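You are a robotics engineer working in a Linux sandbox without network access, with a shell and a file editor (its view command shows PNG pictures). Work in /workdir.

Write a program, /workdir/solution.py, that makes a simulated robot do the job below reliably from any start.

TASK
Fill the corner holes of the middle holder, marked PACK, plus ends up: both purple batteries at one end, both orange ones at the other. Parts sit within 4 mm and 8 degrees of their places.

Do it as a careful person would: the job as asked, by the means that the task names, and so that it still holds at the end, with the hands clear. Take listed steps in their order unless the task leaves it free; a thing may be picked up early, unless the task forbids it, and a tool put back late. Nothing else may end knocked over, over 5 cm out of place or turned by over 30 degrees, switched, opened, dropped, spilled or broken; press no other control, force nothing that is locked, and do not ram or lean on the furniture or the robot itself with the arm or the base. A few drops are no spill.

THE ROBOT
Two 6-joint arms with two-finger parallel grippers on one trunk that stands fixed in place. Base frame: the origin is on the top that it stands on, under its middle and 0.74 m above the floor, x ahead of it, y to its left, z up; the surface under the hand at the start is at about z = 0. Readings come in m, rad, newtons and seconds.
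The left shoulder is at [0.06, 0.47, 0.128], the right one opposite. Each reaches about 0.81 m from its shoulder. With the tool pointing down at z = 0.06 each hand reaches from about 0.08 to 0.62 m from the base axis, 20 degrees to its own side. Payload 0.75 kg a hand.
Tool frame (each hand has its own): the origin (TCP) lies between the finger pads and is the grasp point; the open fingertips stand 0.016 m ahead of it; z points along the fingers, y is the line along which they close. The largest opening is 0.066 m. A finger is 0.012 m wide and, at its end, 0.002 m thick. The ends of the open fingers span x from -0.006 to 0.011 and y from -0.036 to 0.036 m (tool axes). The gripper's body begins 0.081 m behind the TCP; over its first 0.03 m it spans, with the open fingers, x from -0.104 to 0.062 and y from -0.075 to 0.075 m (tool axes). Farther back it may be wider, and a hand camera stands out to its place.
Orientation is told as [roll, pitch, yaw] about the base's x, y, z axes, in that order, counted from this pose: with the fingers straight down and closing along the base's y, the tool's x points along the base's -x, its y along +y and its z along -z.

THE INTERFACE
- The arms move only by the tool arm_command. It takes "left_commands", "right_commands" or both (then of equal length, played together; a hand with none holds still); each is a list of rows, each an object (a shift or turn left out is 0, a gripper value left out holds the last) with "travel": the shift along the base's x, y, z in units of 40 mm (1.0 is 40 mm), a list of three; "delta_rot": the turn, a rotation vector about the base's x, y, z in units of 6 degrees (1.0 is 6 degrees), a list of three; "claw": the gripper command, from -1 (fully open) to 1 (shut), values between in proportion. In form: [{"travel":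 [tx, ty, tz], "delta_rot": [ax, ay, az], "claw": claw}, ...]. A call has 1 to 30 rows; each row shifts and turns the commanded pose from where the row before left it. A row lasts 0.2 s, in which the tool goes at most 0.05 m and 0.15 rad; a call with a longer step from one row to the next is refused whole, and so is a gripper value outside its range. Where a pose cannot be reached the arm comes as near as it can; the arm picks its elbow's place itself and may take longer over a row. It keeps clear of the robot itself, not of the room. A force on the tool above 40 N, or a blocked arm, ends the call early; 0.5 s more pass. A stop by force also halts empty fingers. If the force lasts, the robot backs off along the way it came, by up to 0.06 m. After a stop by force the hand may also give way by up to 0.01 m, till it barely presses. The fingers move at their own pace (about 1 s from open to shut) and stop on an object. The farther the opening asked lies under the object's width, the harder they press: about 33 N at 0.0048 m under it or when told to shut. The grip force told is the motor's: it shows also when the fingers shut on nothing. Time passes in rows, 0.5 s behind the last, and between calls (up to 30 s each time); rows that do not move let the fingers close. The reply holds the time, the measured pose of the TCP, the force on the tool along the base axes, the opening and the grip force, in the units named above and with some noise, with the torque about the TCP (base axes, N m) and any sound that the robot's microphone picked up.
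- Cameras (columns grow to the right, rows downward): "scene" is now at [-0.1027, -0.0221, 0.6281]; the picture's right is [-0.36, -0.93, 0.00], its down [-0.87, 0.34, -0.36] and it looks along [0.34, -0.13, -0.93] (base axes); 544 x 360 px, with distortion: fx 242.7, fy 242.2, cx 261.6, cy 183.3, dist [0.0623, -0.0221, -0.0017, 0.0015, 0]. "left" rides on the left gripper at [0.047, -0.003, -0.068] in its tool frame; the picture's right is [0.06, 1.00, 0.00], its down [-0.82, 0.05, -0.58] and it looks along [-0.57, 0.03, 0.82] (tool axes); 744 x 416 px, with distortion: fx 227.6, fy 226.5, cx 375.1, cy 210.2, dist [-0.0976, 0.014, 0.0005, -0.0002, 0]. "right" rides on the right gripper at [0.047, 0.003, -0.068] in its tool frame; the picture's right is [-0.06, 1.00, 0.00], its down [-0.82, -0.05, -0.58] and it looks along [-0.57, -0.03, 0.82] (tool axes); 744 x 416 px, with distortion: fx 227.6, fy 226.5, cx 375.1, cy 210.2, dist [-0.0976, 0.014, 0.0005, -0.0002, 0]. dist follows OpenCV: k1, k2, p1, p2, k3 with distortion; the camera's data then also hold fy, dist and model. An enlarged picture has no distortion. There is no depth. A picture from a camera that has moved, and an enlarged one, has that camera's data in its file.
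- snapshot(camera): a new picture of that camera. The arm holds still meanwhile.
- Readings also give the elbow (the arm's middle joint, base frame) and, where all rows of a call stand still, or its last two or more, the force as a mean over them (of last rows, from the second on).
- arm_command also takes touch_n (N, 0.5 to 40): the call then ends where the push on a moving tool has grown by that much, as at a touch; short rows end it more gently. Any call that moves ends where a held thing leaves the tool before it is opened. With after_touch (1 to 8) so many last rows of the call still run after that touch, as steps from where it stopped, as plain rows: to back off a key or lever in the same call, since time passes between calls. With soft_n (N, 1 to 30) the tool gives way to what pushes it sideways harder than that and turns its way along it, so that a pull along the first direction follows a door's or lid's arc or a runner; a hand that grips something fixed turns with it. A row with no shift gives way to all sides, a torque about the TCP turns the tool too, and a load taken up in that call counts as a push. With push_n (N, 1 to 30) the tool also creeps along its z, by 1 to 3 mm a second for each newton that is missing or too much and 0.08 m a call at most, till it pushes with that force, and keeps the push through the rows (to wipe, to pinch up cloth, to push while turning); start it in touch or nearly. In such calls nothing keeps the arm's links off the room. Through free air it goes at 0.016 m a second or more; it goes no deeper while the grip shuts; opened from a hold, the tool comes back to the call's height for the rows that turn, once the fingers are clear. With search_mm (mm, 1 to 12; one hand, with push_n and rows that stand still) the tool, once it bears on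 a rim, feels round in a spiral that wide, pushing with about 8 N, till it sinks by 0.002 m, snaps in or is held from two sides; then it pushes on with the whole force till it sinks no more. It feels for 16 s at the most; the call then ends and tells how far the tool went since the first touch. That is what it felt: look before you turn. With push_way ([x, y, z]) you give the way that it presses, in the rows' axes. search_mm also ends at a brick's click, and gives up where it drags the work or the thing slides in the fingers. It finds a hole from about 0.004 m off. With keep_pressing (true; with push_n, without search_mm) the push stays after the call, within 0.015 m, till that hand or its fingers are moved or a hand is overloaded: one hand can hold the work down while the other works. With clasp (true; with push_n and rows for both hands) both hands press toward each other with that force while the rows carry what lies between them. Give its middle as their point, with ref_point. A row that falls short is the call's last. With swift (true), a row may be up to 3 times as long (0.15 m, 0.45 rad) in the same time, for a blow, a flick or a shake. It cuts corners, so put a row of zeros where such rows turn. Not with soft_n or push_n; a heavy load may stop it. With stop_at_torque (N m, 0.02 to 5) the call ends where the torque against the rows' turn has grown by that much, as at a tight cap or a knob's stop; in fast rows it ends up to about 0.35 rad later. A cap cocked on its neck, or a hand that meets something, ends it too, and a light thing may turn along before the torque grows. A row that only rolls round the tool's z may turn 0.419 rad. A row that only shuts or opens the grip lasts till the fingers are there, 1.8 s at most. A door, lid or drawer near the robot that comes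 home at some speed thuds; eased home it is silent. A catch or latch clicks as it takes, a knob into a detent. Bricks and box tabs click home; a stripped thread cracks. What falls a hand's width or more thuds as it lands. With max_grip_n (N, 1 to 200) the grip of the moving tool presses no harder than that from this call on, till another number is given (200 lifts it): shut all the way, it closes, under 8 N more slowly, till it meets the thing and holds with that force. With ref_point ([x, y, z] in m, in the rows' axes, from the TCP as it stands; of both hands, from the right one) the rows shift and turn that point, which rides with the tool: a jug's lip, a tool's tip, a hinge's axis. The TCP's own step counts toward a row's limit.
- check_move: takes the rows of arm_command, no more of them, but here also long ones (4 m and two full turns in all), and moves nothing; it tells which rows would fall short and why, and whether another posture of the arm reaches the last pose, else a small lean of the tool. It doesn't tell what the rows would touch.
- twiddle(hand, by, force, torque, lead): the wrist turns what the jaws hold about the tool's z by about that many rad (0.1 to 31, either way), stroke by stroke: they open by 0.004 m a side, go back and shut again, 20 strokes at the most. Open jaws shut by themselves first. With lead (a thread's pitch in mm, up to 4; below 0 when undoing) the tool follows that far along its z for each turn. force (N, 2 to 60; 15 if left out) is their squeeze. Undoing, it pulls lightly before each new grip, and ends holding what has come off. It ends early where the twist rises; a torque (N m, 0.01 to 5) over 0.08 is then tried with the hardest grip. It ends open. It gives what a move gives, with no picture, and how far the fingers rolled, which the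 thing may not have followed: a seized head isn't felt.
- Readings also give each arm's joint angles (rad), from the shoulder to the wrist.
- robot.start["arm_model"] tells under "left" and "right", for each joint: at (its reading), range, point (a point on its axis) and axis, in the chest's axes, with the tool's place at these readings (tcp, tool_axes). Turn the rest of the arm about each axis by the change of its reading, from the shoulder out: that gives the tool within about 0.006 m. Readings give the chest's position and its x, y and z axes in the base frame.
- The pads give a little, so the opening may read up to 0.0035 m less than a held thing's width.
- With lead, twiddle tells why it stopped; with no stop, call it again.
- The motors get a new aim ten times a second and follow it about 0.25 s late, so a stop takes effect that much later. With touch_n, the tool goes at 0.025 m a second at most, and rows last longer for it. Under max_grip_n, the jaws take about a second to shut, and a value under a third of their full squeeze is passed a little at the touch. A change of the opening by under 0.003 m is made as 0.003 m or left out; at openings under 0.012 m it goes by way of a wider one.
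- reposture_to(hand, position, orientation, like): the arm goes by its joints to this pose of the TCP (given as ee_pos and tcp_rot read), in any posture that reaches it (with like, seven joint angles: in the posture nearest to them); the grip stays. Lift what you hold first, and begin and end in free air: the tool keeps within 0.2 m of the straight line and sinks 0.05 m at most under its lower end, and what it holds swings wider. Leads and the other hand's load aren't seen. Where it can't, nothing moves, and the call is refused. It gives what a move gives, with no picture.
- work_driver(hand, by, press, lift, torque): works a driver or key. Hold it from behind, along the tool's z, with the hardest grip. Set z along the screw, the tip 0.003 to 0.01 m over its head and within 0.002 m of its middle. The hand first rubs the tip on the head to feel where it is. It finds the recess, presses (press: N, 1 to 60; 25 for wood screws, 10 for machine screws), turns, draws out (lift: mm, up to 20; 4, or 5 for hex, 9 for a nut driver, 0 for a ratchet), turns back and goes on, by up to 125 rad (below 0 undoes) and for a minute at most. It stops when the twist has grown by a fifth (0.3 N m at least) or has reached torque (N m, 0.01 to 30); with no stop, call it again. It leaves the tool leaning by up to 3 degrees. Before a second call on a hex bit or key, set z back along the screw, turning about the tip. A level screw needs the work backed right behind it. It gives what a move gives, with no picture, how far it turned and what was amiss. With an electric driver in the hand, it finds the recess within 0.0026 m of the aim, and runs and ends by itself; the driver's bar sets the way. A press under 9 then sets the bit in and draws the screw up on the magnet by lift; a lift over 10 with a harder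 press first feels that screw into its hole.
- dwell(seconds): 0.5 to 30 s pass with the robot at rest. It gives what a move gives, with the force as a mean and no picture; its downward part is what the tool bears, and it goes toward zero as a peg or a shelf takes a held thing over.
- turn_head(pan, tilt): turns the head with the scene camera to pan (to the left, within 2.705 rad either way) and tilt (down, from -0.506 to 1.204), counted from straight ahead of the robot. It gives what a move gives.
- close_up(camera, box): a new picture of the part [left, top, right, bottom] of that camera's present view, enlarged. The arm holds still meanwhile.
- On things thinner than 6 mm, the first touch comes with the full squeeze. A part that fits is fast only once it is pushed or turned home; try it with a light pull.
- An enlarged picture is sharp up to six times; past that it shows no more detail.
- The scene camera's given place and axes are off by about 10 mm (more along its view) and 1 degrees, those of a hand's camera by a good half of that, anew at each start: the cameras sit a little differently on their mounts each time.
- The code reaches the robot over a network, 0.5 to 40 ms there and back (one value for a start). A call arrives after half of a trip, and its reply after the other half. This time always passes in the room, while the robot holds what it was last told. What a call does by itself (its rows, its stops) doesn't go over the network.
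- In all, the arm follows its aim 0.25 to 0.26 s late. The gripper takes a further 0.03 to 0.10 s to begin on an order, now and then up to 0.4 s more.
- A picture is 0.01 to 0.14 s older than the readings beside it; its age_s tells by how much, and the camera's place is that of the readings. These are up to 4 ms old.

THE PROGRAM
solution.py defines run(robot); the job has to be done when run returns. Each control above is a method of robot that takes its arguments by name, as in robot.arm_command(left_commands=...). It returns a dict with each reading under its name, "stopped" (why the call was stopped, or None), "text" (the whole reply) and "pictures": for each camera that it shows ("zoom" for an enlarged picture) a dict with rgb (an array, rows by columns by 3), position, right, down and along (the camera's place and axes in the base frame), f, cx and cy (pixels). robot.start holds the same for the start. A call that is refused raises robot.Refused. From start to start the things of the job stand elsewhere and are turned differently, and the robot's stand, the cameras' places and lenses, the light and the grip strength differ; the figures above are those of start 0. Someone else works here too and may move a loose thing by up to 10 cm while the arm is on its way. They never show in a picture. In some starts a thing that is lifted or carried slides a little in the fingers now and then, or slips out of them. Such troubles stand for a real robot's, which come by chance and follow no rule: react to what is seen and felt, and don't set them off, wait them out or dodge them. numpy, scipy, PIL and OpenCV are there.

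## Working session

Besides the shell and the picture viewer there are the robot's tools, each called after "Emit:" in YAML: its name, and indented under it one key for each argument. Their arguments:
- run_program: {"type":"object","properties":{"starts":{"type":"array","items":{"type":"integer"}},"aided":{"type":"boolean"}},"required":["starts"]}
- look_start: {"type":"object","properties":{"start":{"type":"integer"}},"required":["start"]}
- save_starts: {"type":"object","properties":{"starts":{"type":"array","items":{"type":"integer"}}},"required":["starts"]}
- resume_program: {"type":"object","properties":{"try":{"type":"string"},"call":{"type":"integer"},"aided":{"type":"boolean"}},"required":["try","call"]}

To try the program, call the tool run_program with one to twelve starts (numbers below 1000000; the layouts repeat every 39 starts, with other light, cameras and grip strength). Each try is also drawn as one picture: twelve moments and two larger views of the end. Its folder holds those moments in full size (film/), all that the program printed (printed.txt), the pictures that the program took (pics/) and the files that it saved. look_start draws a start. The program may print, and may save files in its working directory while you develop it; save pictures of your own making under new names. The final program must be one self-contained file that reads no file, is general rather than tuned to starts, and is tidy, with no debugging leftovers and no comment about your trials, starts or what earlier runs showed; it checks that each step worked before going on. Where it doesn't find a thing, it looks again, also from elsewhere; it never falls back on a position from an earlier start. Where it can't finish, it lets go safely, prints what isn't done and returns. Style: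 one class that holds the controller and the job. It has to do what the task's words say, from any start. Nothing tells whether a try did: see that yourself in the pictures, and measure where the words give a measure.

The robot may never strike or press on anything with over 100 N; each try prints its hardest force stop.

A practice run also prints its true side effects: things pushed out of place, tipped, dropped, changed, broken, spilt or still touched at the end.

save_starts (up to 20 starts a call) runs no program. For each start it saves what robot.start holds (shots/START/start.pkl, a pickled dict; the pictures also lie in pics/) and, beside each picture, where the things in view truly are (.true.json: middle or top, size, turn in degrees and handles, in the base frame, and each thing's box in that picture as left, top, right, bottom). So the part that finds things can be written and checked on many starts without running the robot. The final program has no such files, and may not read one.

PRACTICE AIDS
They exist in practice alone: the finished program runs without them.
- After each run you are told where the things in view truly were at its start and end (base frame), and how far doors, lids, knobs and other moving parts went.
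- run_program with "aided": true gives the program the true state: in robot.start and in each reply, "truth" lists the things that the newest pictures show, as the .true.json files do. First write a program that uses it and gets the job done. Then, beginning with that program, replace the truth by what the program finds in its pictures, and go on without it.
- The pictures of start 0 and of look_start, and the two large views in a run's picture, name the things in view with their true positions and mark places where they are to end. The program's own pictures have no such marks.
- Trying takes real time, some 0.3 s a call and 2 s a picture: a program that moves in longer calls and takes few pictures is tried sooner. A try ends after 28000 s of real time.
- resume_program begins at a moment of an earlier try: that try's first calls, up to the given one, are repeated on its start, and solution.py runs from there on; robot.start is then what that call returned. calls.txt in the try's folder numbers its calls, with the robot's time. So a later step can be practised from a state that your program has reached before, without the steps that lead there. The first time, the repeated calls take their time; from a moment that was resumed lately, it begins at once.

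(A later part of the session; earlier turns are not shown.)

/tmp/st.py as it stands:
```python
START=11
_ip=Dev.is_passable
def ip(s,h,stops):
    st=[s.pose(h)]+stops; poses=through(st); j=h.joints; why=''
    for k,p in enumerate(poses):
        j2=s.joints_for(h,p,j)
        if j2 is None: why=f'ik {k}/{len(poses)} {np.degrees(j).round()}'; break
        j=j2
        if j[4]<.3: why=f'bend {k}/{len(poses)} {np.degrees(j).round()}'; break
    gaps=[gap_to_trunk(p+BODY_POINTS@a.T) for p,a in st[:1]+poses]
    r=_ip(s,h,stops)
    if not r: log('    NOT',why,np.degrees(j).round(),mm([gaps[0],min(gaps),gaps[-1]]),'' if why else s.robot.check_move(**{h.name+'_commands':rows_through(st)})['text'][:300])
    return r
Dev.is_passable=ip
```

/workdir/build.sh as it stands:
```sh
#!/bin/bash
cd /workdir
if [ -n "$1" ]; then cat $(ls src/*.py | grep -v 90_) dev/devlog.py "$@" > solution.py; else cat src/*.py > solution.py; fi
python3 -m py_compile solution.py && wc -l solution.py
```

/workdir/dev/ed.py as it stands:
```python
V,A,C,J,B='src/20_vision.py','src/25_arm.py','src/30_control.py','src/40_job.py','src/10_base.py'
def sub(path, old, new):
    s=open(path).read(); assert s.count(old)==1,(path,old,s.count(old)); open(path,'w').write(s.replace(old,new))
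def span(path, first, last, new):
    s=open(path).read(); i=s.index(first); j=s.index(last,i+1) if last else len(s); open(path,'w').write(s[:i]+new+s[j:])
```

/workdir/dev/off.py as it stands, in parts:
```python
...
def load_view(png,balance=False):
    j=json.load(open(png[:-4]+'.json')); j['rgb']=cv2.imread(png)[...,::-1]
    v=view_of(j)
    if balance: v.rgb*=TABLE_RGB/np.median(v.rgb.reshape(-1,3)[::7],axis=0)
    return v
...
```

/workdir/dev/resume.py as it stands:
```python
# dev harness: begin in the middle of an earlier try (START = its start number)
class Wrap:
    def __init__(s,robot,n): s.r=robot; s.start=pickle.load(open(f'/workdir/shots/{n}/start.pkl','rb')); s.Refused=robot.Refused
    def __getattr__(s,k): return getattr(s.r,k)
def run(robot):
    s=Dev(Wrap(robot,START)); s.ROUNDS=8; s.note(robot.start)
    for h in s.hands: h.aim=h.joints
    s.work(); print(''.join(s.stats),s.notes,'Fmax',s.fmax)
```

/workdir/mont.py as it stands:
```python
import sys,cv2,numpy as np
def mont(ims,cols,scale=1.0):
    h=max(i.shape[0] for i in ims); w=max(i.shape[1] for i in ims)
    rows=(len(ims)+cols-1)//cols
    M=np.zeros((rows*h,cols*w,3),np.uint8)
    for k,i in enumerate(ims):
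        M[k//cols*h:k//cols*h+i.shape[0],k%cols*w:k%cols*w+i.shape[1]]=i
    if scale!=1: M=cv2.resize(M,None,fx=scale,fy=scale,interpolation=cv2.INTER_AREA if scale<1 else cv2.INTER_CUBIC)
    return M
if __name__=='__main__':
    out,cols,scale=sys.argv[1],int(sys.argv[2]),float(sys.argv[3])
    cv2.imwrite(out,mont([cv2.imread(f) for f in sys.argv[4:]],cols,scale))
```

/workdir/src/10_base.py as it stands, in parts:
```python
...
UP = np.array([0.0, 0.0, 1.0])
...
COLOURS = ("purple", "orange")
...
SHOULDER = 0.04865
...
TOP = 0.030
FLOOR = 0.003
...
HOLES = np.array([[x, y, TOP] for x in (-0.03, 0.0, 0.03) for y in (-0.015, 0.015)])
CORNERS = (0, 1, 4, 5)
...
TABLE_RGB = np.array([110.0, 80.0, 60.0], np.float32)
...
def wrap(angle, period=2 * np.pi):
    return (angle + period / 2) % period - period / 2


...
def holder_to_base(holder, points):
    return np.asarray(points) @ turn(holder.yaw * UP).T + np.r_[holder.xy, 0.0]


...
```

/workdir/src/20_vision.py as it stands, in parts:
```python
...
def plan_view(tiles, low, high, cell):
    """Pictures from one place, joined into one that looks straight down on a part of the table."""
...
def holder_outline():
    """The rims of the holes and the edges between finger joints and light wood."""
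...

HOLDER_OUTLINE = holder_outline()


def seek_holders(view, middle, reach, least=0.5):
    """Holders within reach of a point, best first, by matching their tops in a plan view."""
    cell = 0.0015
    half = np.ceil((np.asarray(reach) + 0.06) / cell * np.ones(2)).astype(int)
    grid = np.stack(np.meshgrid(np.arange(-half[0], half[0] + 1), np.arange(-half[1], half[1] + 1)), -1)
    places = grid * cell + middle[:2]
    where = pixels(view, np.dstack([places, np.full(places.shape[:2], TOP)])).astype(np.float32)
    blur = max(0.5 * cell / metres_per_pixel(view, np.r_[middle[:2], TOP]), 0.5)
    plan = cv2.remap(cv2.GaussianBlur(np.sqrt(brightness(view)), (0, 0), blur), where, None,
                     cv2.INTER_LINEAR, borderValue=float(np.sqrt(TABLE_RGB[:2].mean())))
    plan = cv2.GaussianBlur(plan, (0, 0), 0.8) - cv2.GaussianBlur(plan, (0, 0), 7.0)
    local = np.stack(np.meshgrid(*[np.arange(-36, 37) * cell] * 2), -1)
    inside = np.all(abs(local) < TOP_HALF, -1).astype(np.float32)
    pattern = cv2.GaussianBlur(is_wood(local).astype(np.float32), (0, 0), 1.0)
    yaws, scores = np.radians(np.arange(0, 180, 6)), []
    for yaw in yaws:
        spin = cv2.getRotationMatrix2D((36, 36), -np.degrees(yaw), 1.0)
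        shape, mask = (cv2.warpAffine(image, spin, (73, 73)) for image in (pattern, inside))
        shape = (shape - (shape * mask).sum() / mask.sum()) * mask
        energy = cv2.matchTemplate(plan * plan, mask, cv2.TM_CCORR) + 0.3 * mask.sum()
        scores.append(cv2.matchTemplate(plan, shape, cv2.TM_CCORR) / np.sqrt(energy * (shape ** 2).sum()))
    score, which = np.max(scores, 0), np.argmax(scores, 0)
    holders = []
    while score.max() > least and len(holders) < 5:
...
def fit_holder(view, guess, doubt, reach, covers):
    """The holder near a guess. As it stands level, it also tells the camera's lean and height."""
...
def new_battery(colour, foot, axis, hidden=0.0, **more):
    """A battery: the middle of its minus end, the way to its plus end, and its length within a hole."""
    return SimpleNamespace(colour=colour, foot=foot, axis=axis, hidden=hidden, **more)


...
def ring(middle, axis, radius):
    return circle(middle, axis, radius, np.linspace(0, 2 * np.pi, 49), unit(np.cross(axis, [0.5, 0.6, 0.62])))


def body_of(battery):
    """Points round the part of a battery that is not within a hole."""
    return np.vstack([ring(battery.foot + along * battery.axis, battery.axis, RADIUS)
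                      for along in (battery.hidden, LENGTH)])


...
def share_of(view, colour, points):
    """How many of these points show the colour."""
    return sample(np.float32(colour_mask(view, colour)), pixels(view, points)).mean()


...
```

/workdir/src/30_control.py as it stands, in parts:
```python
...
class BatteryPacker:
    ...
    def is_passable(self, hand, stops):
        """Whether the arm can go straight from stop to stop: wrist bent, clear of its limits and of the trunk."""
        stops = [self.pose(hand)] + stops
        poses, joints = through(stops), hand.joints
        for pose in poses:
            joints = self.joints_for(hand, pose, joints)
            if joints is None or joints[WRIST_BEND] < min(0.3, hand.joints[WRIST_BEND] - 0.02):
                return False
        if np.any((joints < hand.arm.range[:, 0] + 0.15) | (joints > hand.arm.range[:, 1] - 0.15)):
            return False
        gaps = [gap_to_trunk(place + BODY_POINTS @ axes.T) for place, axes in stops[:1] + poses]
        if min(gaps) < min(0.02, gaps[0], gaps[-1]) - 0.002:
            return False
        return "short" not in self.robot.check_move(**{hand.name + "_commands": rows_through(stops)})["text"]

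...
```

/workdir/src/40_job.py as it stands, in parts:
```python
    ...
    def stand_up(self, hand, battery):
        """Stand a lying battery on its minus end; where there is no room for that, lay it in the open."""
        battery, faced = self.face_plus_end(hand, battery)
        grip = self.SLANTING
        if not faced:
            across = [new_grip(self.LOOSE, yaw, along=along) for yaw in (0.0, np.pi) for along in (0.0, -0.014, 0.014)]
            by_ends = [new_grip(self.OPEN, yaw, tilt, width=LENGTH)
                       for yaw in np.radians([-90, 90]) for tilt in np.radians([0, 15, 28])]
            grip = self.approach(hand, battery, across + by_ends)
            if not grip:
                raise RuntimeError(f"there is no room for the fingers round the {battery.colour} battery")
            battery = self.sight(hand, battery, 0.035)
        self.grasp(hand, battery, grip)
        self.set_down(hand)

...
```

```bash
cd /workdir && sed -n 13,44p runs/033_start11/log.txt | cut -c1-320
```

```text
== t 323 survey #9 [([120.5, 3.0], 90), ([126.5, 255.0], 90), ([117.5, -249.0], 90)] ['pL [ 24.4 -58.2   7.1] 0.94'] 137 {0, 4, 5}
inspect right pL [ 24.4 -58.2   7.1] 0.94
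  found #10 pL [ 16.2 -73.1   7.1] 0.84 lean [-0.9  2.7 -0. ] dz -2.1 []
  grip None
  grip None
    NOT bend 21/22 [ 94.   7. 130.  16.  15. -30.] [ 94.   7. 130.  16.  15. -30.] [33.   6.9  6.9] 
    NOT bend 22/23 [ 94.   7. 130.  16.  15. -30.] [ 94.   7. 130.  16.  15. -30.] [33.   6.9  6.9] 
    NOT bend 35/36 [ 94.   7. 130.  16.  15. -30.] [ 94.   7. 130.  16.  15. -30.] [33.   6.9  6.9] 
  grip None
SETBACK there is no room for the fingers round the purple battery #11 ['attempt', 'one_round', 'bring', 'stand_up']
== t 337 survey #12 [([120.5, 3.0], 90), ([126.5, 255.0], 90), ([117.5, -249.0], 90)] ['pL [ 24.4 -58.2   7.1] 0.95'] 140 {0, 4, 5}
inspect right pL [ 24.4 -58.2   7.1] 0.95
  found #13 pL [ 17.3 -72.9   7.1] 0.84 lean [-0.7  2.2 -0. ] dz -2.5 ['pSh [125.4 -38.2  28.2] 0.35']
  grip None
  grip None
    NOT bend 21/22 [ 93.   7. 130.  18.  16. -32.] [ 93.   7. 130.  18.  16. -32.] [36.4  6.9  6.9] 
    NOT bend 22/23 [ 93.   7. 130.  18.  16. -32.] [ 93.   7. 130.  18.  16. -32.] [36.4  6.9  6.9] 
    NOT bend 35/36 [ 93.   7. 130.  18.  16. -32.] [ 93.   7. 130.  18.  16. -32.] [36.4  6.9  6.9] 
  grip None
SETBACK there is no room for the fingers round the purple battery #14 ['attempt', 'one_round', 'bring', 'stand_up']
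== t 350 survey #15 [([120.5, 3.0], 90), ([126.5, 255.0], 90), ([117.5, -249.0], 90)] ['pL [ 24.3 -58.2   7.1] 0.94'] 138 {0, 4, 5}
inspect right pL [ 24.3 -58.2   7.1] 0.94
  found #16 pL [ 17.  -73.    7.1] 0.87 lean [-0.8  2.4 -0. ] dz -2.5 []
  grip None
  grip None
    NOT bend 21/22 [ 94.   7. 130.  17.  15. -31.] [ 94.   7. 130.  17.  15. -31.] [35.6  6.8  6.8] 
    NOT bend 22/23 [ 94.   7. 130.  17.  15. -31.] [ 94.   7. 130.  17.  15. -31.] [35.6  6.8  6.8] 
    NOT bend 35/36 [ 94.   7. 130.  17.  15. -31.] [ 94.   7. 130.  17.  15. -31.] [35.6  6.8  6.8] 
  grip None
SETBACK there is no room for the fingers round the purple battery #17 ['attempt', 'one_round', 'bring', 'stand_up']
== t 362 survey #18 [([120.5, 3.0], 90), ([126.5, 255.0], 90), ([117.5, -249.0], 90)] ['pL [ 24.3 -58.2   7.1] 0.94'] 138 {0, 4, 5}
inspect right pL [ 24.3 -58.2   7.1] 0.94
```

```bash
cd /workdir && sed -i 's/for tilt in np.radians(\[0, 15, 28\])\]/for tilt in np.radians([0, 28])]/' src/40_job.py && sed -i 's/joints\[WRIST_BEND\] < min(0.3,/joints[WRIST_BEND] < min(0.2,/' src/30_control.py && sed -i 's/j\[4\]<.3/j[4]<.2/' /tmp/st.py && ./build.sh dev/resume.py /tmp/st.py
```

```text
1715 solution.py
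```

Emit:
resume_program:
  try: "027_start11"
  call: 271
  aided: true

```text
start 11: the program ran to its end; ended at 468 s after 196 calls; force stops 0; side effects: none; picture: runs/034_start11/film.png
truly, at the start (base frame, m): purple battery middle [0.111, -0.018, 0.056], turned -70.0 degrees; purple battery middle [0.042, -0.108, 0.025], turned 95.0 degrees; orange battery middle [0.046, 0.185, 0.025], turned -136.0 degrees; orange battery middle [0.042, 0.324, 0.025], turned -1.0 degrees; pack holder middle [0.11, 0.0, 0.015], turned -90.0 degrees; lithium rack middle [0.11, 0.26, 0.015], turned -90.0 degrees; small stock bin middle [0.5, 0.42, 0.035], turned -88.0 degrees; alkaline rack middle [0.11, -0.26, 0.015], turned -90.0 degrees; small stock bin middle [0.5, 0.28, 0.035], turned -93.0 degrees
truly, at the end (base frame, m): purple battery middle [0.092, -0.029, 0.028], turned 144.0 degrees; purple battery middle [0.122, -0.031, 0.028], turned 97.0 degrees; orange battery middle [0.094, 0.03, 0.028], turned -140.0 degrees; orange battery middle [0.124, 0.03, 0.028], turned 54.0 degrees; small stock bin middle [0.5, 0.42, 0.035], turned -88.0 degrees; small stock bin middle [0.5, 0.28, 0.035], turned -93.0 degrees; alkaline rack middle [0.11, -0.26, 0.015], turned -90.0 degrees; lithium rack middle [0.11, 0.26, 0.015], turned -90.0 degrees
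Done: all four corner holes of PACK hold their batteries, plus ends up.
DD+ {} Fmax 9
```

```bash
cd /workdir && sed -n 13,44p runs/034_start11/log.txt | cut -c1-320
```

```text
== t 323 survey #9 [([120.5, 3.0], 90), ([126.5, 255.0], 90), ([117.5, -249.0], 90)] ['pL [ 24.3 -58.2   7.1] 0.94'] 138 {0, 4, 5}
inspect right pL [ 24.3 -58.2   7.1] 0.94
  found #10 pL [ 18.6 -72.4   7.1] 0.85 lean [-0.5  1.6  0. ] dz -2.4 []
  grip None
  grip None
  grip (-90, 28, 0.0, 0.066, 7)
  sight #11 pL [ 11.9 -68.    7.1] 0.73 in tool [19.3  8.2 63.1] lean [-0.4  1.3  0. ] dz 0.7
  sight #12 pL [ 12.9 -68.2   7.1] 0.75 in tool [10.7 -2.5 36.3] lean [-0.6  1.8  0. ] dz -0.1
  sight #13 pL [ 12.8 -67.1   7.1] 0.70 in tool [-3.  -1.2 13.8] lean [-0.5  1.6  0. ] dz 0.5
  touch 14:2.1 11:1.9 9:2.0 5:2.5 3:1.4 1:6.7 1:8.2
  set_down [ 282.9 -126.7   59.2] [ 58.  16. 102.  -2.  61.   1.] 13
== t 361 survey #14 [([120.5, 3.0], 90), ([126.5, 255.0], 90), ([117.5, -249.0], 90)] ['pL [ 286.4 -118.     7.1] 0.94'] 138 {0, 4, 5}
inspect right pL [ 286.4 -118.     7.1] 0.94
  found #15 pL [ 288.8 -129.8    7.1] 0.90 lean [-0.7 -1.2  0. ] dz -0.5 []
  grip (0, 45, 0.003, 0.032, 23)
  sight #16 pL [ 287.5 -125.     7.1] 0.93 in tool [25.1  3.3 44.1] lean [ 1.5  2.5 -0. ] dz -4.6
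    NOT ik 14/33 [ 60.  44.  57.  -8. 121. 170.] [ 60.  44.  57.  -8. 121. 170.] [146.2 146.2 254.1] 
  grip (0, 45, 0.003, 0.032, 23)
  sight #17 pL [ 278.8 -125.7    7.1] 0.99 in tool [23.1  5.5 59.3] lean [-0.2 -0.5  0. ] dz -2.7
  sight #18 pL [ 279.1 -125.2    7.1] 0.99 in tool [14.8 -1.6 36.9] lean [-0.1 -0.4  0. ] dz -3.4
  sight #19 pL [ 279.  -124.8    7.1] 0.91 in tool [-2.3 -1.2 17.7] lean [-0.3 -0.6  0. ] dz -3.4
    NOT ik 11/34 [  37.   22.   91.   40.   88. -170.] [  37.   22.   91.   40.   88. -170.] [253.5 251.7 251.7] 
  held #20 True [-21.3   0.2  34. ] [40.4 -0.5] 0.94 0.0125
  touch 18:1.0 15:2.4 12:2.5 9:2.8 6:1.2 2:2.5 -0:3.3 -3:2.3 -5:4.0 -5:9.1 -4:0.9
  set_down [ 292.8 -129.8   74.8] [37. 26. 95. 43. 82. 55.] 26
== t 414 survey #21 [([120.5, 3.0], 90), ([126.5, 255.0], 90), ([117.5, -249.0], 90)] ['pS [ 288.9 -118.8   25.2] 0.93'] 138 {0, 4, 5}
inspect right pS [ 288.9 -118.8   25.2] 0.93
  found #22 pS [ 289.1 -125.    25.3] 0.92 lean [ 1.5 -0.1 -0. ] dz -0.3 []
  grip (0, 0, 0.0, 0.032, 106)
  sight #23 pS [ 288.8 -125.2   25.3] 0.95 in tool [ 0.9 -1.  67.7] lean [ 1.6 -0.1 -0. ] dz -0.6
  sight #24 pS [ 289.  -125.    25.3] 0.94 in tool [-1.6 -1.2 50.9] lean [ 1.5 -0.1 -0. ] dz -0.7
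  sight #25 pS [ 288.6 -125.2   25.3] 0.95 in tool [ 0.7  1.1 23.1] lean [ 1.5 -0.2  0. ] dz -0.3
```

```bash
cd /workdir && ./build.sh && awk 'length>120{print FILENAME": "FNR": "length}' solution.py; grep -n "open(\|truth\|pickle\|imwrite\|^class \|^import\|^from" solution.py; rm -rf /tmp/src_035; cp -r src /tmp/src_035
```

```text
1612 solution.py
7:from itertools import product
8:from types import SimpleNamespace
10:import cv2
11:import numpy as np
12:from scipy.ndimage import map_coordinates
13:from scipy.spatial.transform import Rotation
724:class BatteryPacker:
```

Emit:
run_program:
  starts: [23400,23440,23480,23520,23560,23600,23640,23680,23720,23760,23800,23840]

```text
start 23400: the program ran to its end; ended at 246 s after 264 calls; force stops 0; side effects: none; picture: runs/035_start23400/film.png
truly, at the start (base frame, m): purple battery middle [0.111, 0.032, 0.056], turned -70.0 degrees; purple battery middle [0.169, -0.264, 0.007], turned -119.0 degrees; orange battery middle [0.228, 0.146, 0.025], turned 41.0 degrees; orange battery middle [0.005, 0.11, 0.025], turned 47.0 degrees; small stock bin middle [0.5, 0.33, 0.035], turned -93.0 degrees; alkaline rack middle [0.131, -0.196, 0.015], turned -120.0 degrees; pack holder middle [0.11, 0.05, 0.015], turned -90.0 degrees; lithium rack middle [0.11, 0.31, 0.015], turned -90.0 degrees; small stock bin middle [0.5, 0.47, 0.035], turned -88.0 degrees
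truly, at the end (base frame, m): purple battery middle [0.118, 0.017, 0.028], turned -87.0 degrees; purple battery middle [0.088, 0.017, 0.028], turned 54.0 degrees; orange battery middle [0.117, 0.077, 0.028], turned 45.0 degrees; orange battery middle [0.087, 0.077, 0.028], turned 9.0 degrees; small stock bin middle [0.5, 0.47, 0.035], turned -88.0 degrees; small stock bin middle [0.5, 0.33, 0.035], turned -93.0 degrees; lithium rack middle [0.11, 0.31, 0.015], turned -90.0 degrees; alkaline rack middle [0.131, -0.196, 0.015], turned -120.0 degrees
Done: all four corner holes of PACK hold their batteries, plus ends up.

start 23440: the program ran to its end; ended at 197 s after 215 calls; force stops 0; side effects: none; picture: runs/035_start23440/film.png
truly, at the start (base frame, m): purple battery middle [0.111, 0.032, 0.056], turned -70.0 degrees; purple battery middle [0.167, -0.052, 0.025], turned 3.0 degrees; orange battery middle [-0.003, 0.125, 0.025], turned 59.0 degrees; orange battery middle [0.243, 0.128, 0.025], turned 77.0 degrees; pack holder middle [0.11, 0.05, 0.015], turned -90.0 degrees; alkaline rack middle [0.11, -0.21, 0.015], turned -90.0 degrees; lithium rack middle [0.11, 0.31, 0.015], turned -90.0 degrees; small stock bin middle [0.5, 0.33, 0.035], turned -93.0 degrees; small stock bin middle [0.5, 0.47, 0.035], turned -88.0 degrees
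truly, at the end (base frame, m): purple battery middle [0.124, 0.022, 0.028], turned -66.0 degrees; purple battery middle [0.093, 0.023, 0.028], turned -2.0 degrees; orange battery middle [0.093, 0.083, 0.028], turned 32.0 degrees; orange battery middle [0.123, 0.083, 0.028], turned 81.0 degrees; small stock bin middle [0.5, 0.47, 0.035], turned -88.0 degrees; small stock bin middle [0.5, 0.33, 0.035], turned -93.0 degrees; lithium rack middle [0.11, 0.31, 0.015], turned -90.0 degrees; alkaline rack middle [0.11, -0.21, 0.015], turned -90.0 degrees
Done: all four corner holes of PACK hold their batteries, plus ends up.

start 23480: the program ran to its end; ended at 497 s after 556 calls; force stops 0; side effects: none; picture: runs/035_start23480/film.png
truly, at the start (base frame, m): purple battery middle [0.111, -0.068, 0.056], turned -70.0 degrees; purple battery middle [0.211, -0.139, 0.025], turned -169.0 degrees; orange battery middle [0.219, -0.086, 0.025], turned -1.0 degrees; orange battery middle [0.205, 0.045, 0.025], turned 176.0 degrees; pack holder middle [0.11, -0.05, 0.015], turned -90.0 degrees; lithium rack middle [0.11, 0.21, 0.015], turned -90.0 degrees; small stock bin middle [0.5, 0.23, 0.035], turned -93.0 degrees; alkaline rack middle [0.11, -0.31, 0.015], turned -90.0 degrees
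truly, at the end (base frame, m): purple battery middle [0.125, -0.081, 0.028], turned -69.0 degrees; purple battery middle [0.094, -0.081, 0.028], turned -155.0 degrees; orange battery middle [0.126, -0.02, 0.028], turned -3.0 degrees; orange battery middle [0.096, -0.02, 0.028], turned 171.0 degrees; small stock bin middle [0.5, 0.37, 0.035], turned -88.0 degrees; alkaline rack middle [0.11, -0.31, 0.015], turned -90.0 degrees; small stock bin middle [0.5, 0.23, 0.035], turned -93.0 degrees; lithium rack middle [0.11, 0.21, 0.015], turned -90.0 degrees
Setback: lost sight of PACK
Setback: lost sight of PACK
Setback: lost sight of PACK
Setback: lost sight of PACK
Setback: lost sight of PACK
Setback: lost sight of PACK
Setback: lost sight of PACK
Setback: lost sight of PACK
Setback: lost sight of PACK
Setback: lost sight of PACK
Setback: lost sight of PACK
Setback: lost sight of PACK
Setback: lost sight of PACK
Setback: lost sight of PACK
Setback: lost sight of PACK
Setback: lost sight of PACK
Setback: lost sight of PACK
Setback: lost sight of PACK
Setback: lost sight of PACK
Setback: lost sight of PACK
Setback: lost sight of PACK
Setback: lost sight of PACK
Setback: lost sight of PACK
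Setback: lost sight of PACK
Setback: lost sight of PACK
Setback: lost sight of PACK
Not done: the last check of PACK.

start 23520: the program ran to its end; ended at 202 s after 225 calls; force stops 0; side effects: none; picture: runs/035_start23520/film.png
truly, at the start (base frame, m): purple battery middle [0.111, -0.068, 0.056], turned -70.0 degrees; purple battery middle [0.181, -0.036, 0.025], turned -151.0 degrees; orange battery middle [0.058, 0.13, 0.025], turned 99.0 degrees; orange battery middle [0.248, 0.055, 0.025], turned 149.0 degrees; small stock bin middle [0.5, 0.23, 0.035], turned -93.0 degrees; small stock bin middle [0.5, 0.37, 0.035], turned -88.0 degrees; pack holder middle [0.11, -0.05, 0.015], turned -90.0 degrees; lithium rack middle [0.11, 0.21, 0.015], turned -90.0 degrees; alkaline rack middle [0.11, -0.31, 0.015], turned -90.0 degrees
truly, at the end (base frame, m): purple battery middle [0.131, -0.081, 0.028], turned -72.0 degrees; purple battery middle [0.1, -0.082, 0.028], turned -152.0 degrees; orange battery middle [0.098, -0.021, 0.028], turned 105.0 degrees; orange battery middle [0.128, -0.022, 0.028], turned 155.0 degrees; small stock bin middle [0.5, 0.37, 0.035], turned -88.0 degrees; alkaline rack middle [0.11, -0.31, 0.015], turned -90.0 degrees; small stock bin middle [0.5, 0.23, 0.035], turned -93.0 degrees; lithium rack middle [0.11, 0.21, 0.015], turned -90.0 degrees
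Done: all four corner holes of PACK hold their batteries, plus ends up.

start 23560: the program ran to its end; ended at 208 s after 225 calls; force stops 0; side effects: none; picture: runs/035_start23560/film.png
truly, at the start (base frame, m): purple battery middle [0.111, -0.068, 0.056], turned -70.0 degrees; purple battery middle [0.01, -0.19, 0.025], turned 35.0 degrees; orange battery middle [0.089, 0.112, 0.025], turned -171.0 degrees; orange battery middle [0.091, 0.3, 0.025], turned 8.0 degrees; pack holder middle [0.11, -0.05, 0.015], turned -90.0 degrees; lithium rack middle [0.11, 0.21, 0.015], turned -90.0 degrees; small stock bin middle [0.5, 0.23, 0.035], turned -93.0 degrees; small stock bin middle [0.5, 0.37, 0.035], turned -88.0 degrees; alkaline rack middle [0.11, -0.31, 0.015], turned -90.0 degrees
truly, at the end (base frame, m): purple battery middle [0.127, -0.082, 0.028], turned -87.0 degrees; purple battery middle [0.098, -0.08, 0.028], turned 24.0 degrees; orange battery middle [0.101, -0.02, 0.028], turned -173.0 degrees; orange battery middle [0.131, -0.02, 0.028], turned 6.0 degrees; small stock bin middle [0.5, 0.37, 0.035], turned -88.0 degrees; alkaline rack middle [0.11, -0.31, 0.015], turned -90.0 degrees; small stock bin middle [0.5, 0.23, 0.035], turned -93.0 degrees; lithium rack middle [0.11, 0.21, 0.015], turned -90.0 degrees
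Done: all four corner holes of PACK hold their batteries, plus ends up.

start 23600: the program ran to its end; ended at 206 s after 235 calls; force stops 0; side effects: none; picture: runs/035_start23600/film.png
truly, at the start (base frame, m): purple battery middle [0.111, -0.068, 0.056], turned -70.0 degrees; purple battery middle [0.031, -0.143, 0.025], turned -96.0 degrees; orange battery middle [0.122, 0.313, 0.025], turned 141.0 degrees; orange battery middle [0.211, 0.277, 0.028], turned -174.0 degrees; small stock bin middle [0.5, 0.37, 0.035], turned -88.0 degrees; small stock bin middle [0.5, 0.23, 0.035], turned -93.0 degrees; alkaline rack middle [0.11, -0.31, 0.015], turned -90.0 degrees; lithium rack middle [0.229, 0.225, 0.015], turned -52.0 degrees
truly, at the end (base frame, m): purple battery middle [0.117, -0.079, 0.028], turned -68.0 degrees; purple battery middle [0.087, -0.079, 0.028], turned -96.0 degrees; orange battery middle [0.085, -0.02, 0.028], turned 138.0 degrees; orange battery middle [0.115, -0.019, 0.028], turned -97.0 degrees; small stock bin middle [0.5, 0.37, 0.035], turned -88.0 degrees; lithium rack middle [0.229, 0.225, 0.015], turned -52.0 degrees; alkaline rack middle [0.11, -0.31, 0.015], turned -90.0 degrees; small stock bin middle [0.5, 0.23, 0.035], turned -93.0 degrees
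Done: all four corner holes of PACK hold their batteries, plus ends up.

start 23640: the program ran to its end; ended at 244 s after 274 calls; force stops 0; side effects: none; picture: runs/035_start23640/film.png
truly, at the start (base frame, m): purple battery middle [0.111, -0.068, 0.056], turned -70.0 degrees; purple battery middle [0.006, -0.145, 0.025], turned 55.0 degrees; orange battery middle [0.031, 0.158, 0.025], turned -132.0 degrees; orange battery middle [0.025, -0.083, 0.025], turned 13.0 degrees; pack holder middle [0.11, -0.05, 0.015], turned -90.0 degrees; lithium rack middle [0.11, 0.21, 0.015], turned -90.0 degrees; small stock bin middle [0.5, 0.23, 0.035], turned -93.0 degrees; alkaline rack middle [0.11, -0.31, 0.015], turned -90.0 degrees
truly, at the end (base frame, m): purple battery middle [0.127, -0.081, 0.028], turned -71.0 degrees; purple battery middle [0.097, -0.081, 0.028], turned 45.0 degrees; orange battery middle [0.126, -0.021, 0.028], turned -133.0 degrees; orange battery middle [0.097, -0.021, 0.028], turned 52.0 degrees; small stock bin middle [0.5, 0.37, 0.035], turned -88.0 degrees; alkaline rack middle [0.11, -0.31, 0.015], turned -90.0 degrees; small stock bin middle [0.5, 0.23, 0.035], turned -93.0 degrees; lithium rack middle [0.11, 0.21, 0.015], turned -90.0 degrees
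Done: all four corner holes of PACK hold their batteries, plus ends up.

start 23680: the program ran to its end; ended at 231 s after 255 calls; force stops 0; side effects: none; picture: runs/035_start23680/film.png
truly, at the start (base frame, m): purple battery middle [0.111, -0.018, 0.056], turned -70.0 degrees; purple battery middle [0.196, -0.105, 0.025], turned -155.0 degrees; orange battery middle [0.014, 0.237, 0.025], turned -115.0 degrees; orange battery middle [0.182, 0.159, 0.025], turned -113.0 degrees; pack holder middle [0.11, 0.0, 0.015], turned -90.0 degrees; small stock bin middle [0.5, 0.28, 0.035], turned -93.0 degrees; lithium rack middle [0.11, 0.26, 0.015], turned -90.0 degrees; small stock bin middle [0.5, 0.42, 0.035], turned -88.0 degrees; alkaline rack middle [0.11, -0.26, 0.015], turned -90.0 degrees
truly, at the end (base frame, m): purple battery middle [0.122, -0.034, 0.028], turned -61.0 degrees; purple battery middle [0.092, -0.034, 0.028], turned -153.0 degrees; orange battery middle [0.091, 0.025, 0.028], turned -116.0 degrees; orange battery middle [0.121, 0.026, 0.028], turned -114.0 degrees; small stock bin middle [0.5, 0.42, 0.035], turned -88.0 degrees; small stock bin middle [0.5, 0.28, 0.035], turned -93.0 degrees; lithium rack middle [0.11, 0.26, 0.015], turned -90.0 degrees; alkaline rack middle [0.11, -0.26, 0.015], turned -90.0 degrees
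Setback: lost sight of PACK
Setback: lost sight of PACK
Done: all four corner holes of PACK hold their batteries, plus ends up.

start 23720: the program ran to its end; ended at 203 s after 235 calls; force stops 0; side effects: none; picture: runs/035_start23720/film.png
truly, at the start (base frame, m): purple battery middle [0.111, 0.032, 0.056], turned -70.0 degrees; purple battery middle [0.029, -0.269, 0.025], turned 46.0 degrees; orange battery middle [0.037, 0.13, 0.025], turned -106.0 degrees; orange battery middle [0.208, 0.134, 0.025], turned -142.0 degrees; small stock bin middle [0.5, 0.33, 0.035], turned -93.0 degrees; pack holder middle [0.11, 0.05, 0.015], turned -90.0 degrees; alkaline rack middle [0.11, -0.21, 0.015], turned -90.0 degrees; lithium rack middle [0.11, 0.31, 0.015], turned -90.0 degrees; small stock bin middle [0.5, 0.47, 0.035], turned -88.0 degrees
truly, at the end (base frame, m): purple battery middle [0.124, 0.02, 0.028], turned -64.0 degrees; purple battery middle [0.094, 0.02, 0.028], turned 44.0 degrees; orange battery middle [0.094, 0.08, 0.028], turned -101.0 degrees; orange battery middle [0.124, 0.08, 0.028], turned -137.0 degrees; small stock bin middle [0.5, 0.47, 0.035], turned -88.0 degrees; small stock bin middle [0.5, 0.33, 0.035], turned -93.0 degrees; lithium rack middle [0.11, 0.31, 0.015], turned -90.0 degrees; alkaline rack middle [0.11, -0.21, 0.015], turned -90.0 degrees
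Done: all four corner holes of PACK hold their batteries, plus ends up.

start 23760: the program ran to its end; ended at 203 s after 215 calls; force stops 0; side effects: none; picture: runs/035_start23760/film.png
truly, at the start (base frame, m): purple battery middle [0.111, 0.032, 0.056], turned -70.0 degrees; purple battery middle [0.189, -0.18, 0.025], turned 122.0 degrees; orange battery middle [0.104, 0.213, 0.025], turned -50.0 degrees; orange battery middle [0.008, 0.234, 0.025], turned -7.0 degrees; lithium rack middle [0.11, 0.31, 0.015], turned -90.0 degrees; small stock bin middle [0.5, 0.33, 0.035], turned -93.0 degrees; small stock bin middle [0.5, 0.47, 0.035], turned -88.0 degrees; alkaline rack middle [0.11, -0.21, 0.015], turned -90.0 degrees
truly, at the end (base frame, m): purple battery middle [0.119, 0.021, 0.028], turned -68.0 degrees; purple battery middle [0.089, 0.02, 0.028], turned 119.0 degrees; orange battery middle [0.116, 0.082, 0.028], turned -42.0 degrees; orange battery middle [0.086, 0.079, 0.028], turned -6.0 degrees; small stock bin middle [0.5, 0.47, 0.035], turned -88.0 degrees; small stock bin middle [0.5, 0.33, 0.035], turned -93.0 degrees; lithium rack middle [0.11, 0.31, 0.015], turned -90.0 degrees; alkaline rack middle [0.11, -0.21, 0.015], turned -90.0 degrees
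Done: all four corner holes of PACK hold their batteries, plus ends up.

start 23800: the program ran to its end; ended at 199 s after 213 calls; force stops 0; side effects: none; picture: runs/035_start23800/film.png
truly, at the start (base frame, m): purple battery middle [0.111, -0.068, 0.056], turned -70.0 degrees; purple battery middle [0.248, -0.064, 0.025], turned 3.0 degrees; orange battery middle [0.167, 0.128, 0.025], turned -79.0 degrees; orange battery middle [0.159, 0.09, 0.025], turned 176.0 degrees; small stock bin middle [0.5, 0.23, 0.035], turned -93.0 degrees; lithium rack middle [0.11, 0.21, 0.015], turned -90.0 degrees; pack holder middle [0.11, -0.05, 0.015], turned -90.0 degrees; alkaline rack middle [0.11, -0.31, 0.015], turned -90.0 degrees; small stock bin middle [0.5, 0.37, 0.035], turned -88.0 degrees
truly, at the end (base frame, m): purple battery middle [0.118, -0.079, 0.028], turned -64.0 degrees; purple battery middle [0.087, -0.078, 0.028], turned 8.0 degrees; orange battery middle [0.117, -0.019, 0.028], turned -135.0 degrees; orange battery middle [0.087, -0.019, 0.028], turned 177.0 degrees; small stock bin middle [0.5, 0.37, 0.035], turned -88.0 degrees; alkaline rack middle [0.11, -0.31, 0.015], turned -90.0 degrees; small stock bin middle [0.5, 0.23, 0.035], turned -93.0 degrees; lithium rack middle [0.11, 0.21, 0.015], turned -90.0 degrees
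Done: all four corner holes of PACK hold their batteries, plus ends up.

start 23840: the program ran to its end; ended at 205 s after 229 calls; force stops 0; side effects: none; picture: runs/035_start23840/film.png
truly, at the start (base frame, m): purple battery middle [0.111, -0.018, 0.056], turned -70.0 degrees; purple battery middle [0.042, -0.108, 0.025], turned 95.0 degrees; orange battery middle [0.046, 0.185, 0.025], turned -136.0 degrees; orange battery middle [0.042, 0.324, 0.025], turned -1.0 degrees; small stock bin middle [0.5, 0.28, 0.035], turned -93.0 degrees; small stock bin middle [0.5, 0.42, 0.035], turned -88.0 degrees; lithium rack middle [0.11, 0.26, 0.015], turned -90.0 degrees; alkaline rack middle [0.11, -0.26, 0.015], turned -90.0 degrees
truly, at the end (base frame, m): purple battery middle [0.121, -0.03, 0.028], turned -65.0 degrees; purple battery middle [0.091, -0.03, 0.028], turned 96.0 degrees; orange battery middle [0.091, 0.03, 0.028], turned -139.0 degrees; orange battery middle [0.121, 0.03, 0.028], turned 61.0 degrees; small stock bin middle [0.5, 0.42, 0.035], turned -88.0 degrees; small stock bin middle [0.5, 0.28, 0.035], turned -93.0 degrees; alkaline rack middle [0.11, -0.26, 0.015], turned -90.0 degrees; lithium rack middle [0.11, 0.26, 0.015], turned -90.0 degrees
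Done: all four corner holes of PACK hold their batteries, plus ends up.
```

```bash
cd /workdir; ls runs/035_start23480/pics | tail -32 | tr '\n' ' '; echo; ls runs/035_start23680/pics | tail -60 | grep png | tr '\n' ' '; tail -30 runs/035_start23480/calls.txt | tr '\n' ';'
```

```text
565_zoom.json 565_zoom.png 569_zoom.json 569_zoom.png 574_zoom.json 574_zoom.png 575_zoom.json 575_zoom.png 576_zoom.json 576_zoom.png 577_zoom.json 577_zoom.png 578_zoom.json 578_zoom.png 579_zoom.json 579_zoom.png 583_zoom.json 583_zoom.png 587_zoom.json 587_zoom.png 588_zoom.json 588_zoom.png 589_zoom.json 589_zoom.png 590_zoom.json 590_zoom.png 591_zoom.json 591_zoom.png 592_zoom.json 592_zoom.png 596_zoom.json 596_zoom.png 
219_zoom.png 223_zoom.png 226_zoom.png 228_zoom.png 230_zoom.png 232_zoom.png 235_zoom.png 237_zoom.png 240_zoom.png 245_zoom.png 246_zoom.png 247_zoom.png 248_zoom.png 249_zoom.png 250_zoom.png 254_zoom.png 259_zoom.png 260_zoom.png 261_zoom.png 262_zoom.png 263_zoom.png 264_zoom.png 268_zoom.png 273_zoom.png 274_zoom.png 275_zoom.png 276_zoom.png 277_zoom.png 278_zoom.png 282_zoom.png 527 469.5 s arm_command;528 469.5 s close_up;529 469.7 s check_move;530 473.9 s arm_command;531 474.9 s turn_head;532 474.9 s close_up;533 474.9 s close_up;534 475.0 s close_up;535 475.0 s close_up;536 475.1 s close_up;537 475.1 s close_up;538 477.0 s arm_command;539 477.1 s check_move;540 481.2 s arm_command;541 481.3 s close_up;542 481.4 s check_move;543 485.4 s arm_command;544 486.4 s turn_head;545 486.4 s close_up;546 486.5 s close_up;547 486.5 s close_up;548 486.5 s close_up;549 486.6 s close_up;550 486.6 s close_up;551 488.5 s arm_command;552 488.6 s check_move;553 492.7 s arm_command;554 492.7 s close_up;555 492.9 s check_move;556 497.1 s arm_command;
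```

```bash
cd /workdir && python3 mont.py /tmp/m.png 2 0.9 runs/035_start23480/pics/{596,583}_zoom.png runs/035_start23680/pics/{254,282}_zoom.png
```

```text
(no output)
```

View /tmp/m.png

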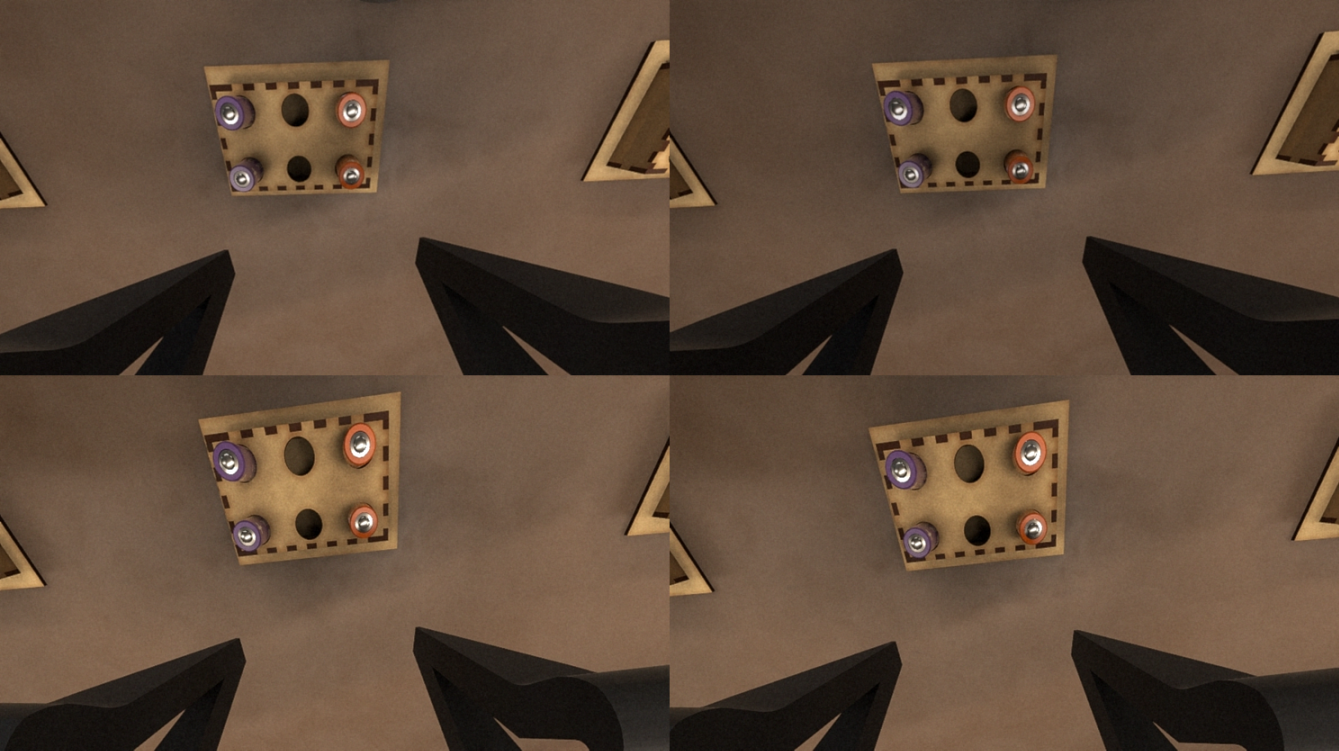

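```bash
cd /workdir && cat > /tmp/t4.py <<'EOF'
exec(open('/workdir/dev/off.py').read())
def seats(h,holes=CORNERS): return [body_of(new_battery('x',holder_to_base(h,HOLES[k])*[1,1,0]+FLOOR*UP,UP,TOP-FLOOR)) for k in holes]
for run,n,t in (('23480',596,590),('23480',583,577),('23680',254,248),('23680',282,276)):
    d=f'/workdir/runs/035_start{run}/pics/'
    v=load_view(d+f'{n}_zoom.png',True)
    first={590:587,577:574,248:245,276:273}[t]
    tiles=[load_view(d+f'{k}_zoom.png') for k in range(first,first+6)]
    plan=plan_view(tiles,np.array([-0.1,-0.58]),np.array([0.55,0.58]),0.0009); plan.rgb*=TABLE_RGB/np.median(plan.rgb.reshape(-1,3)[::7],axis=0)
    hs=seek_holders(plan,np.array([0.2,0.0]),np.array([0.28,0.5]))
    print(run,n,'head',[(h.xy*1e3,round(np.degrees(h.yaw)),round(float(h.score),2)) for h in hs])
    for g in seek_holders(v,np.array([.11,-.03]),.11,.2):
        f=fit_holder(v,g,(.07,.01),.004,seats(g))
        print('   ',g.xy*1e3,round(np.degrees(g.yaw)),round(float(g.score),2),'fit',round(f.score,2),f.score and f.xy*1e3)
EOF
python3 /tmp/t4.py
```

```text
23480 596 head [(array([ 95., 204.]), 90, 0.85), (array([  99.5, -294. ]), 90, 0.84), (array([ 95., -45.]), 90, 0.64)]
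    [125. -78.] 174 0.54 fit 0.28 [124.84 -77.56]
    [227.  27.] 24 0.33 fit 0.06 [226.17  27.22]
    [183.5  82.5] 72 0.33 fit 0.08 [184.88  83.7 ]
    [ 176. -132.] 102 0.31 fit 0.07 [ 174.78 -133.  ]
    [156.5   9. ] 6 0.27 fit 0.07 [157.79   9.01]
23480 583 head [(array([ 95., 204.]), 90, 0.85), (array([  99.5, -294. ]), 90, 0.84), (array([ 95., -45.]), 90, 0.64)]
    [125. -78.] 174 0.54 fit 0.27 [124.77 -77.49]
    [188.  84.] 72 0.33 fit 0.08 [189.15  84.94]
    [227.  24.] 24 0.33 fit 0.05 [226.73  24.24]
    [ 177.5 -133.5] 102 0.32 fit 0.07 [ 176.14 -134.42]
    [156.5  13.5] 174 0.27 fit 0.02 [159.32  15.96]
23680 254 head [(array([ 120.5, -265.5]), 90, 0.88), (array([120.5, 268.5]), 90, 0.86), (array([116.,  -3.]), 90, 0.66)]
    [131.  -34.5] 0 0.44 fit 0.28 [132.23 -37.89]
    [ 201.5 -132. ] 108 0.34 fit 0.05 [ 202.06 -132.83]
    [183.5  52.5] 72 0.3 fit 0.08 [184.3   52.14]
    [200.  -46.5] 66 0.24 fit 0.01 [200.01 -46.47]
23680 282 head [(array([ 120.5, -265.5]), 90, 0.88), (array([120.5, 268.5]), 90, 0.86), (array([116.,  -3.]), 90, 0.66)]
    [129.5 -34.5] 0 0.43 fit 0.32 [132.22 -37.9 ]
    [ 198.5 -136.5] 108 0.34 fit 0.05 [ 198.69 -136.75]
    [227.  36.] 18 0.32 fit 0.03 [226.16  35.35]
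    [198.5 -54. ] 66 0.25 fit 0.01 [198.46 -54.09]
    [176.   82.5] 162 0.23 fit 0.02 [177.68  80.65]
```

```bash
cd /workdir && cat > /tmp/t5.py <<'EOF'
exec(open('/workdir/dev/off.py').read())
from multiprocessing import Pool
cv2.setNumThreads(1)
def seats(h,holes): return [body_of(new_battery('x',holder_to_base(h,HOLES[k])*[1,1,0]+FLOOR*UP,UP,TOP-FLOOR)) for k in holes]
Y0={0:.05,1:.05,2:-.05,3:-.05,4:-.05,5:-.05,6:-.05,7:0,8:.05,9:.05,10:-.05,11:0}
def one(f):
    j=json.load(open(f)); e=np.array(j['position']); y0=Y0[int(f.split('start')[1].split('/')[0])%39]
    if not(.185<e[2]<.23 and abs(e[1]-y0)<.04 and .095<e[0]<.15): return
    v=load_view(f[:-5]+'.png',True); best=None
    for dx in (-.012,0,.012):
      for dy in (-.012,0,.012):
        g=SimpleNamespace(xy=np.array([.11+dx,y0+dy]),yaw=np.pi/2); r=fit_holder(v,g,(.07,.01),.007,[])
        if best is None or r.score>best.score: best=r
    best=fit_holder(v,best,(.07,.01),.003,[])
    if best.score<.5: return
    filled=[k for k in CORNERS if max(share_of(best.view,c,ring(holder_to_base(best,HOLES[k])*[1,1,0]+(FLOOR+SHOULDER)*UP,UP,.0055)) for c in COLOURS)>.3]
    return f,best.xy,best.yaw,filled,best.score
fs=sorted(glob.glob('/workdir/runs/035_*/pics/*_zoom.json'))
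fs=[f for f in fs if '23480' not in f or int(f.split('/')[-1][:3])<260]
with Pool() as p: r=[x for x in p.map(one,fs,20) if x]
pickle.dump(r,open('/tmp/packviews.pkl','wb'))
import collections; print(len(r),collections.Counter(len(x[3]) for x in r))
EOF
nproc; time python3 /tmp/t5.py
cat > /tmp/e6.py <<'EOF'
exec(open('dev/ed.py').read())
sub(V,'''def seek_holders(view, middle, reach, least=0.5):
''','''def seek_holders(view, middle, reach, least=0.5, yaws=ALL_YAWS):
''')
sub(V,'''    yaws, scores = np.radians(np.arange(0, 180, 6)), []
''','''    scores = []
''')
sub(V,'''HOLDER_OUTLINE = holder_outline()
''','''HOLDER_OUTLINE = holder_outline()
ALL_YAWS = np.radians(np.arange(-90, 90, 6))
''')
EOF
python3 /tmp/e6.py
cat > /tmp/t6.py <<'EOF'
exec(open('/tmp/t5.py').read().split('Y0=')[0])
def one(x):
    f,xy,yaw,filled,_=x; v=load_view(f[:-5]+'.png',True); out=[]
    for name,yaws in (('all',yaw+ALL_YAWS),('near',yaw+.04+np.radians(np.arange(-24,25,6)))):
        gs=seek_holders(v,xy+[.02,-.015],.11,.25,yaws)
        k=[i for i,g in enumerate(gs) if np.linalg.norm(g.xy-xy)<.007 and abs(wrap(g.yaw-yaw,np.pi))<.15]
        out.append((k[0],round(float(gs[k[0]].score),2),round(fit_holder(v,gs[k[0]],(.07,.01),.004,seats(gs[k[0]],filled)).score,2)) if k else None)
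    return len(filled),out
r=pickle.load(open('/tmp/packviews.pkl','rb'))
with Pool() as p: o=p.map(one,[x for x in r if len(x[3])>=2])
for n in (2,3,4): print(n,[x[1] for x in o if x[0]==n])
EOF
python3 /tmp/t6.py | sed 's/np.float64//g'
```

```text
2
51 Counter({1: 13, 0: 11, 3: 10, 2: 10, 4: 7})
2 [[(0, 0.76, (1.0)), (0, 0.73, (1.0))], [(0, 0.77, (1.0)), (0, 0.72, (1.0))], [(0, 0.72, (1.0)), (0, 0.69, (1.0))], [(2, 0.35, (0.9)), (2, 0.33, (0.9))], [(0, 0.47, (0.99)), (0, 0.46, (0.99))], [(0, 0.74, (1.0)), (0, 0.7, (1.0))], [(0, 0.73, (1.0)), (0, 0.7, (1.0))], [(0, 0.74, (1.0)), (0, 0.7, (1.0))], [(0, 0.74, (1.0)), (0, 0.69, (1.0))], [(0, 0.74, (1.0)), (0, 0.7, (1.0))]]
3 [[(0, 0.58, (1.0)), None], [(0, 0.66, (1.0)), (0, 0.63, (1.0))], [(0, 0.68, (1.0)), (0, 0.65, (1.0))], [(0, 0.67, (1.0)), (0, 0.64, (1.0))], [(0, 0.67, (1.0)), (0, 0.64, (1.0))], [(0, 0.66, (1.0)), (0, 0.62, (1.0))], [(0, 0.7, (1.0)), (0, 0.66, (1.0))], [(0, 0.54, (1.0)), (0, 0.52, (1.0))], [(0, 0.69, (1.0)), (0, 0.65, (1.0))], [(0, 0.66, (1.0)), (0, 0.63, (1.0))]]
4 [[(0, 0.61, (1.0)), (0, 0.57, (1.0))], [(0, 0.58, (1.0)), (0, 0.55, (1.0))], [None, (0, 0.57, (1.0))], [(0, 0.62, (1.0)), (0, 0.6, (1.0))], [(0, 0.55, (1.0)), (0, 0.53, (1.0))], [(0, 0.61, (1.0)), (0, 0.57, (1.0))], [(0, 0.49, (1.0)), (0, 0.46, (1.0))]]
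real	0m10.487s
user	0m17.004s
sys	0m1.123s
```

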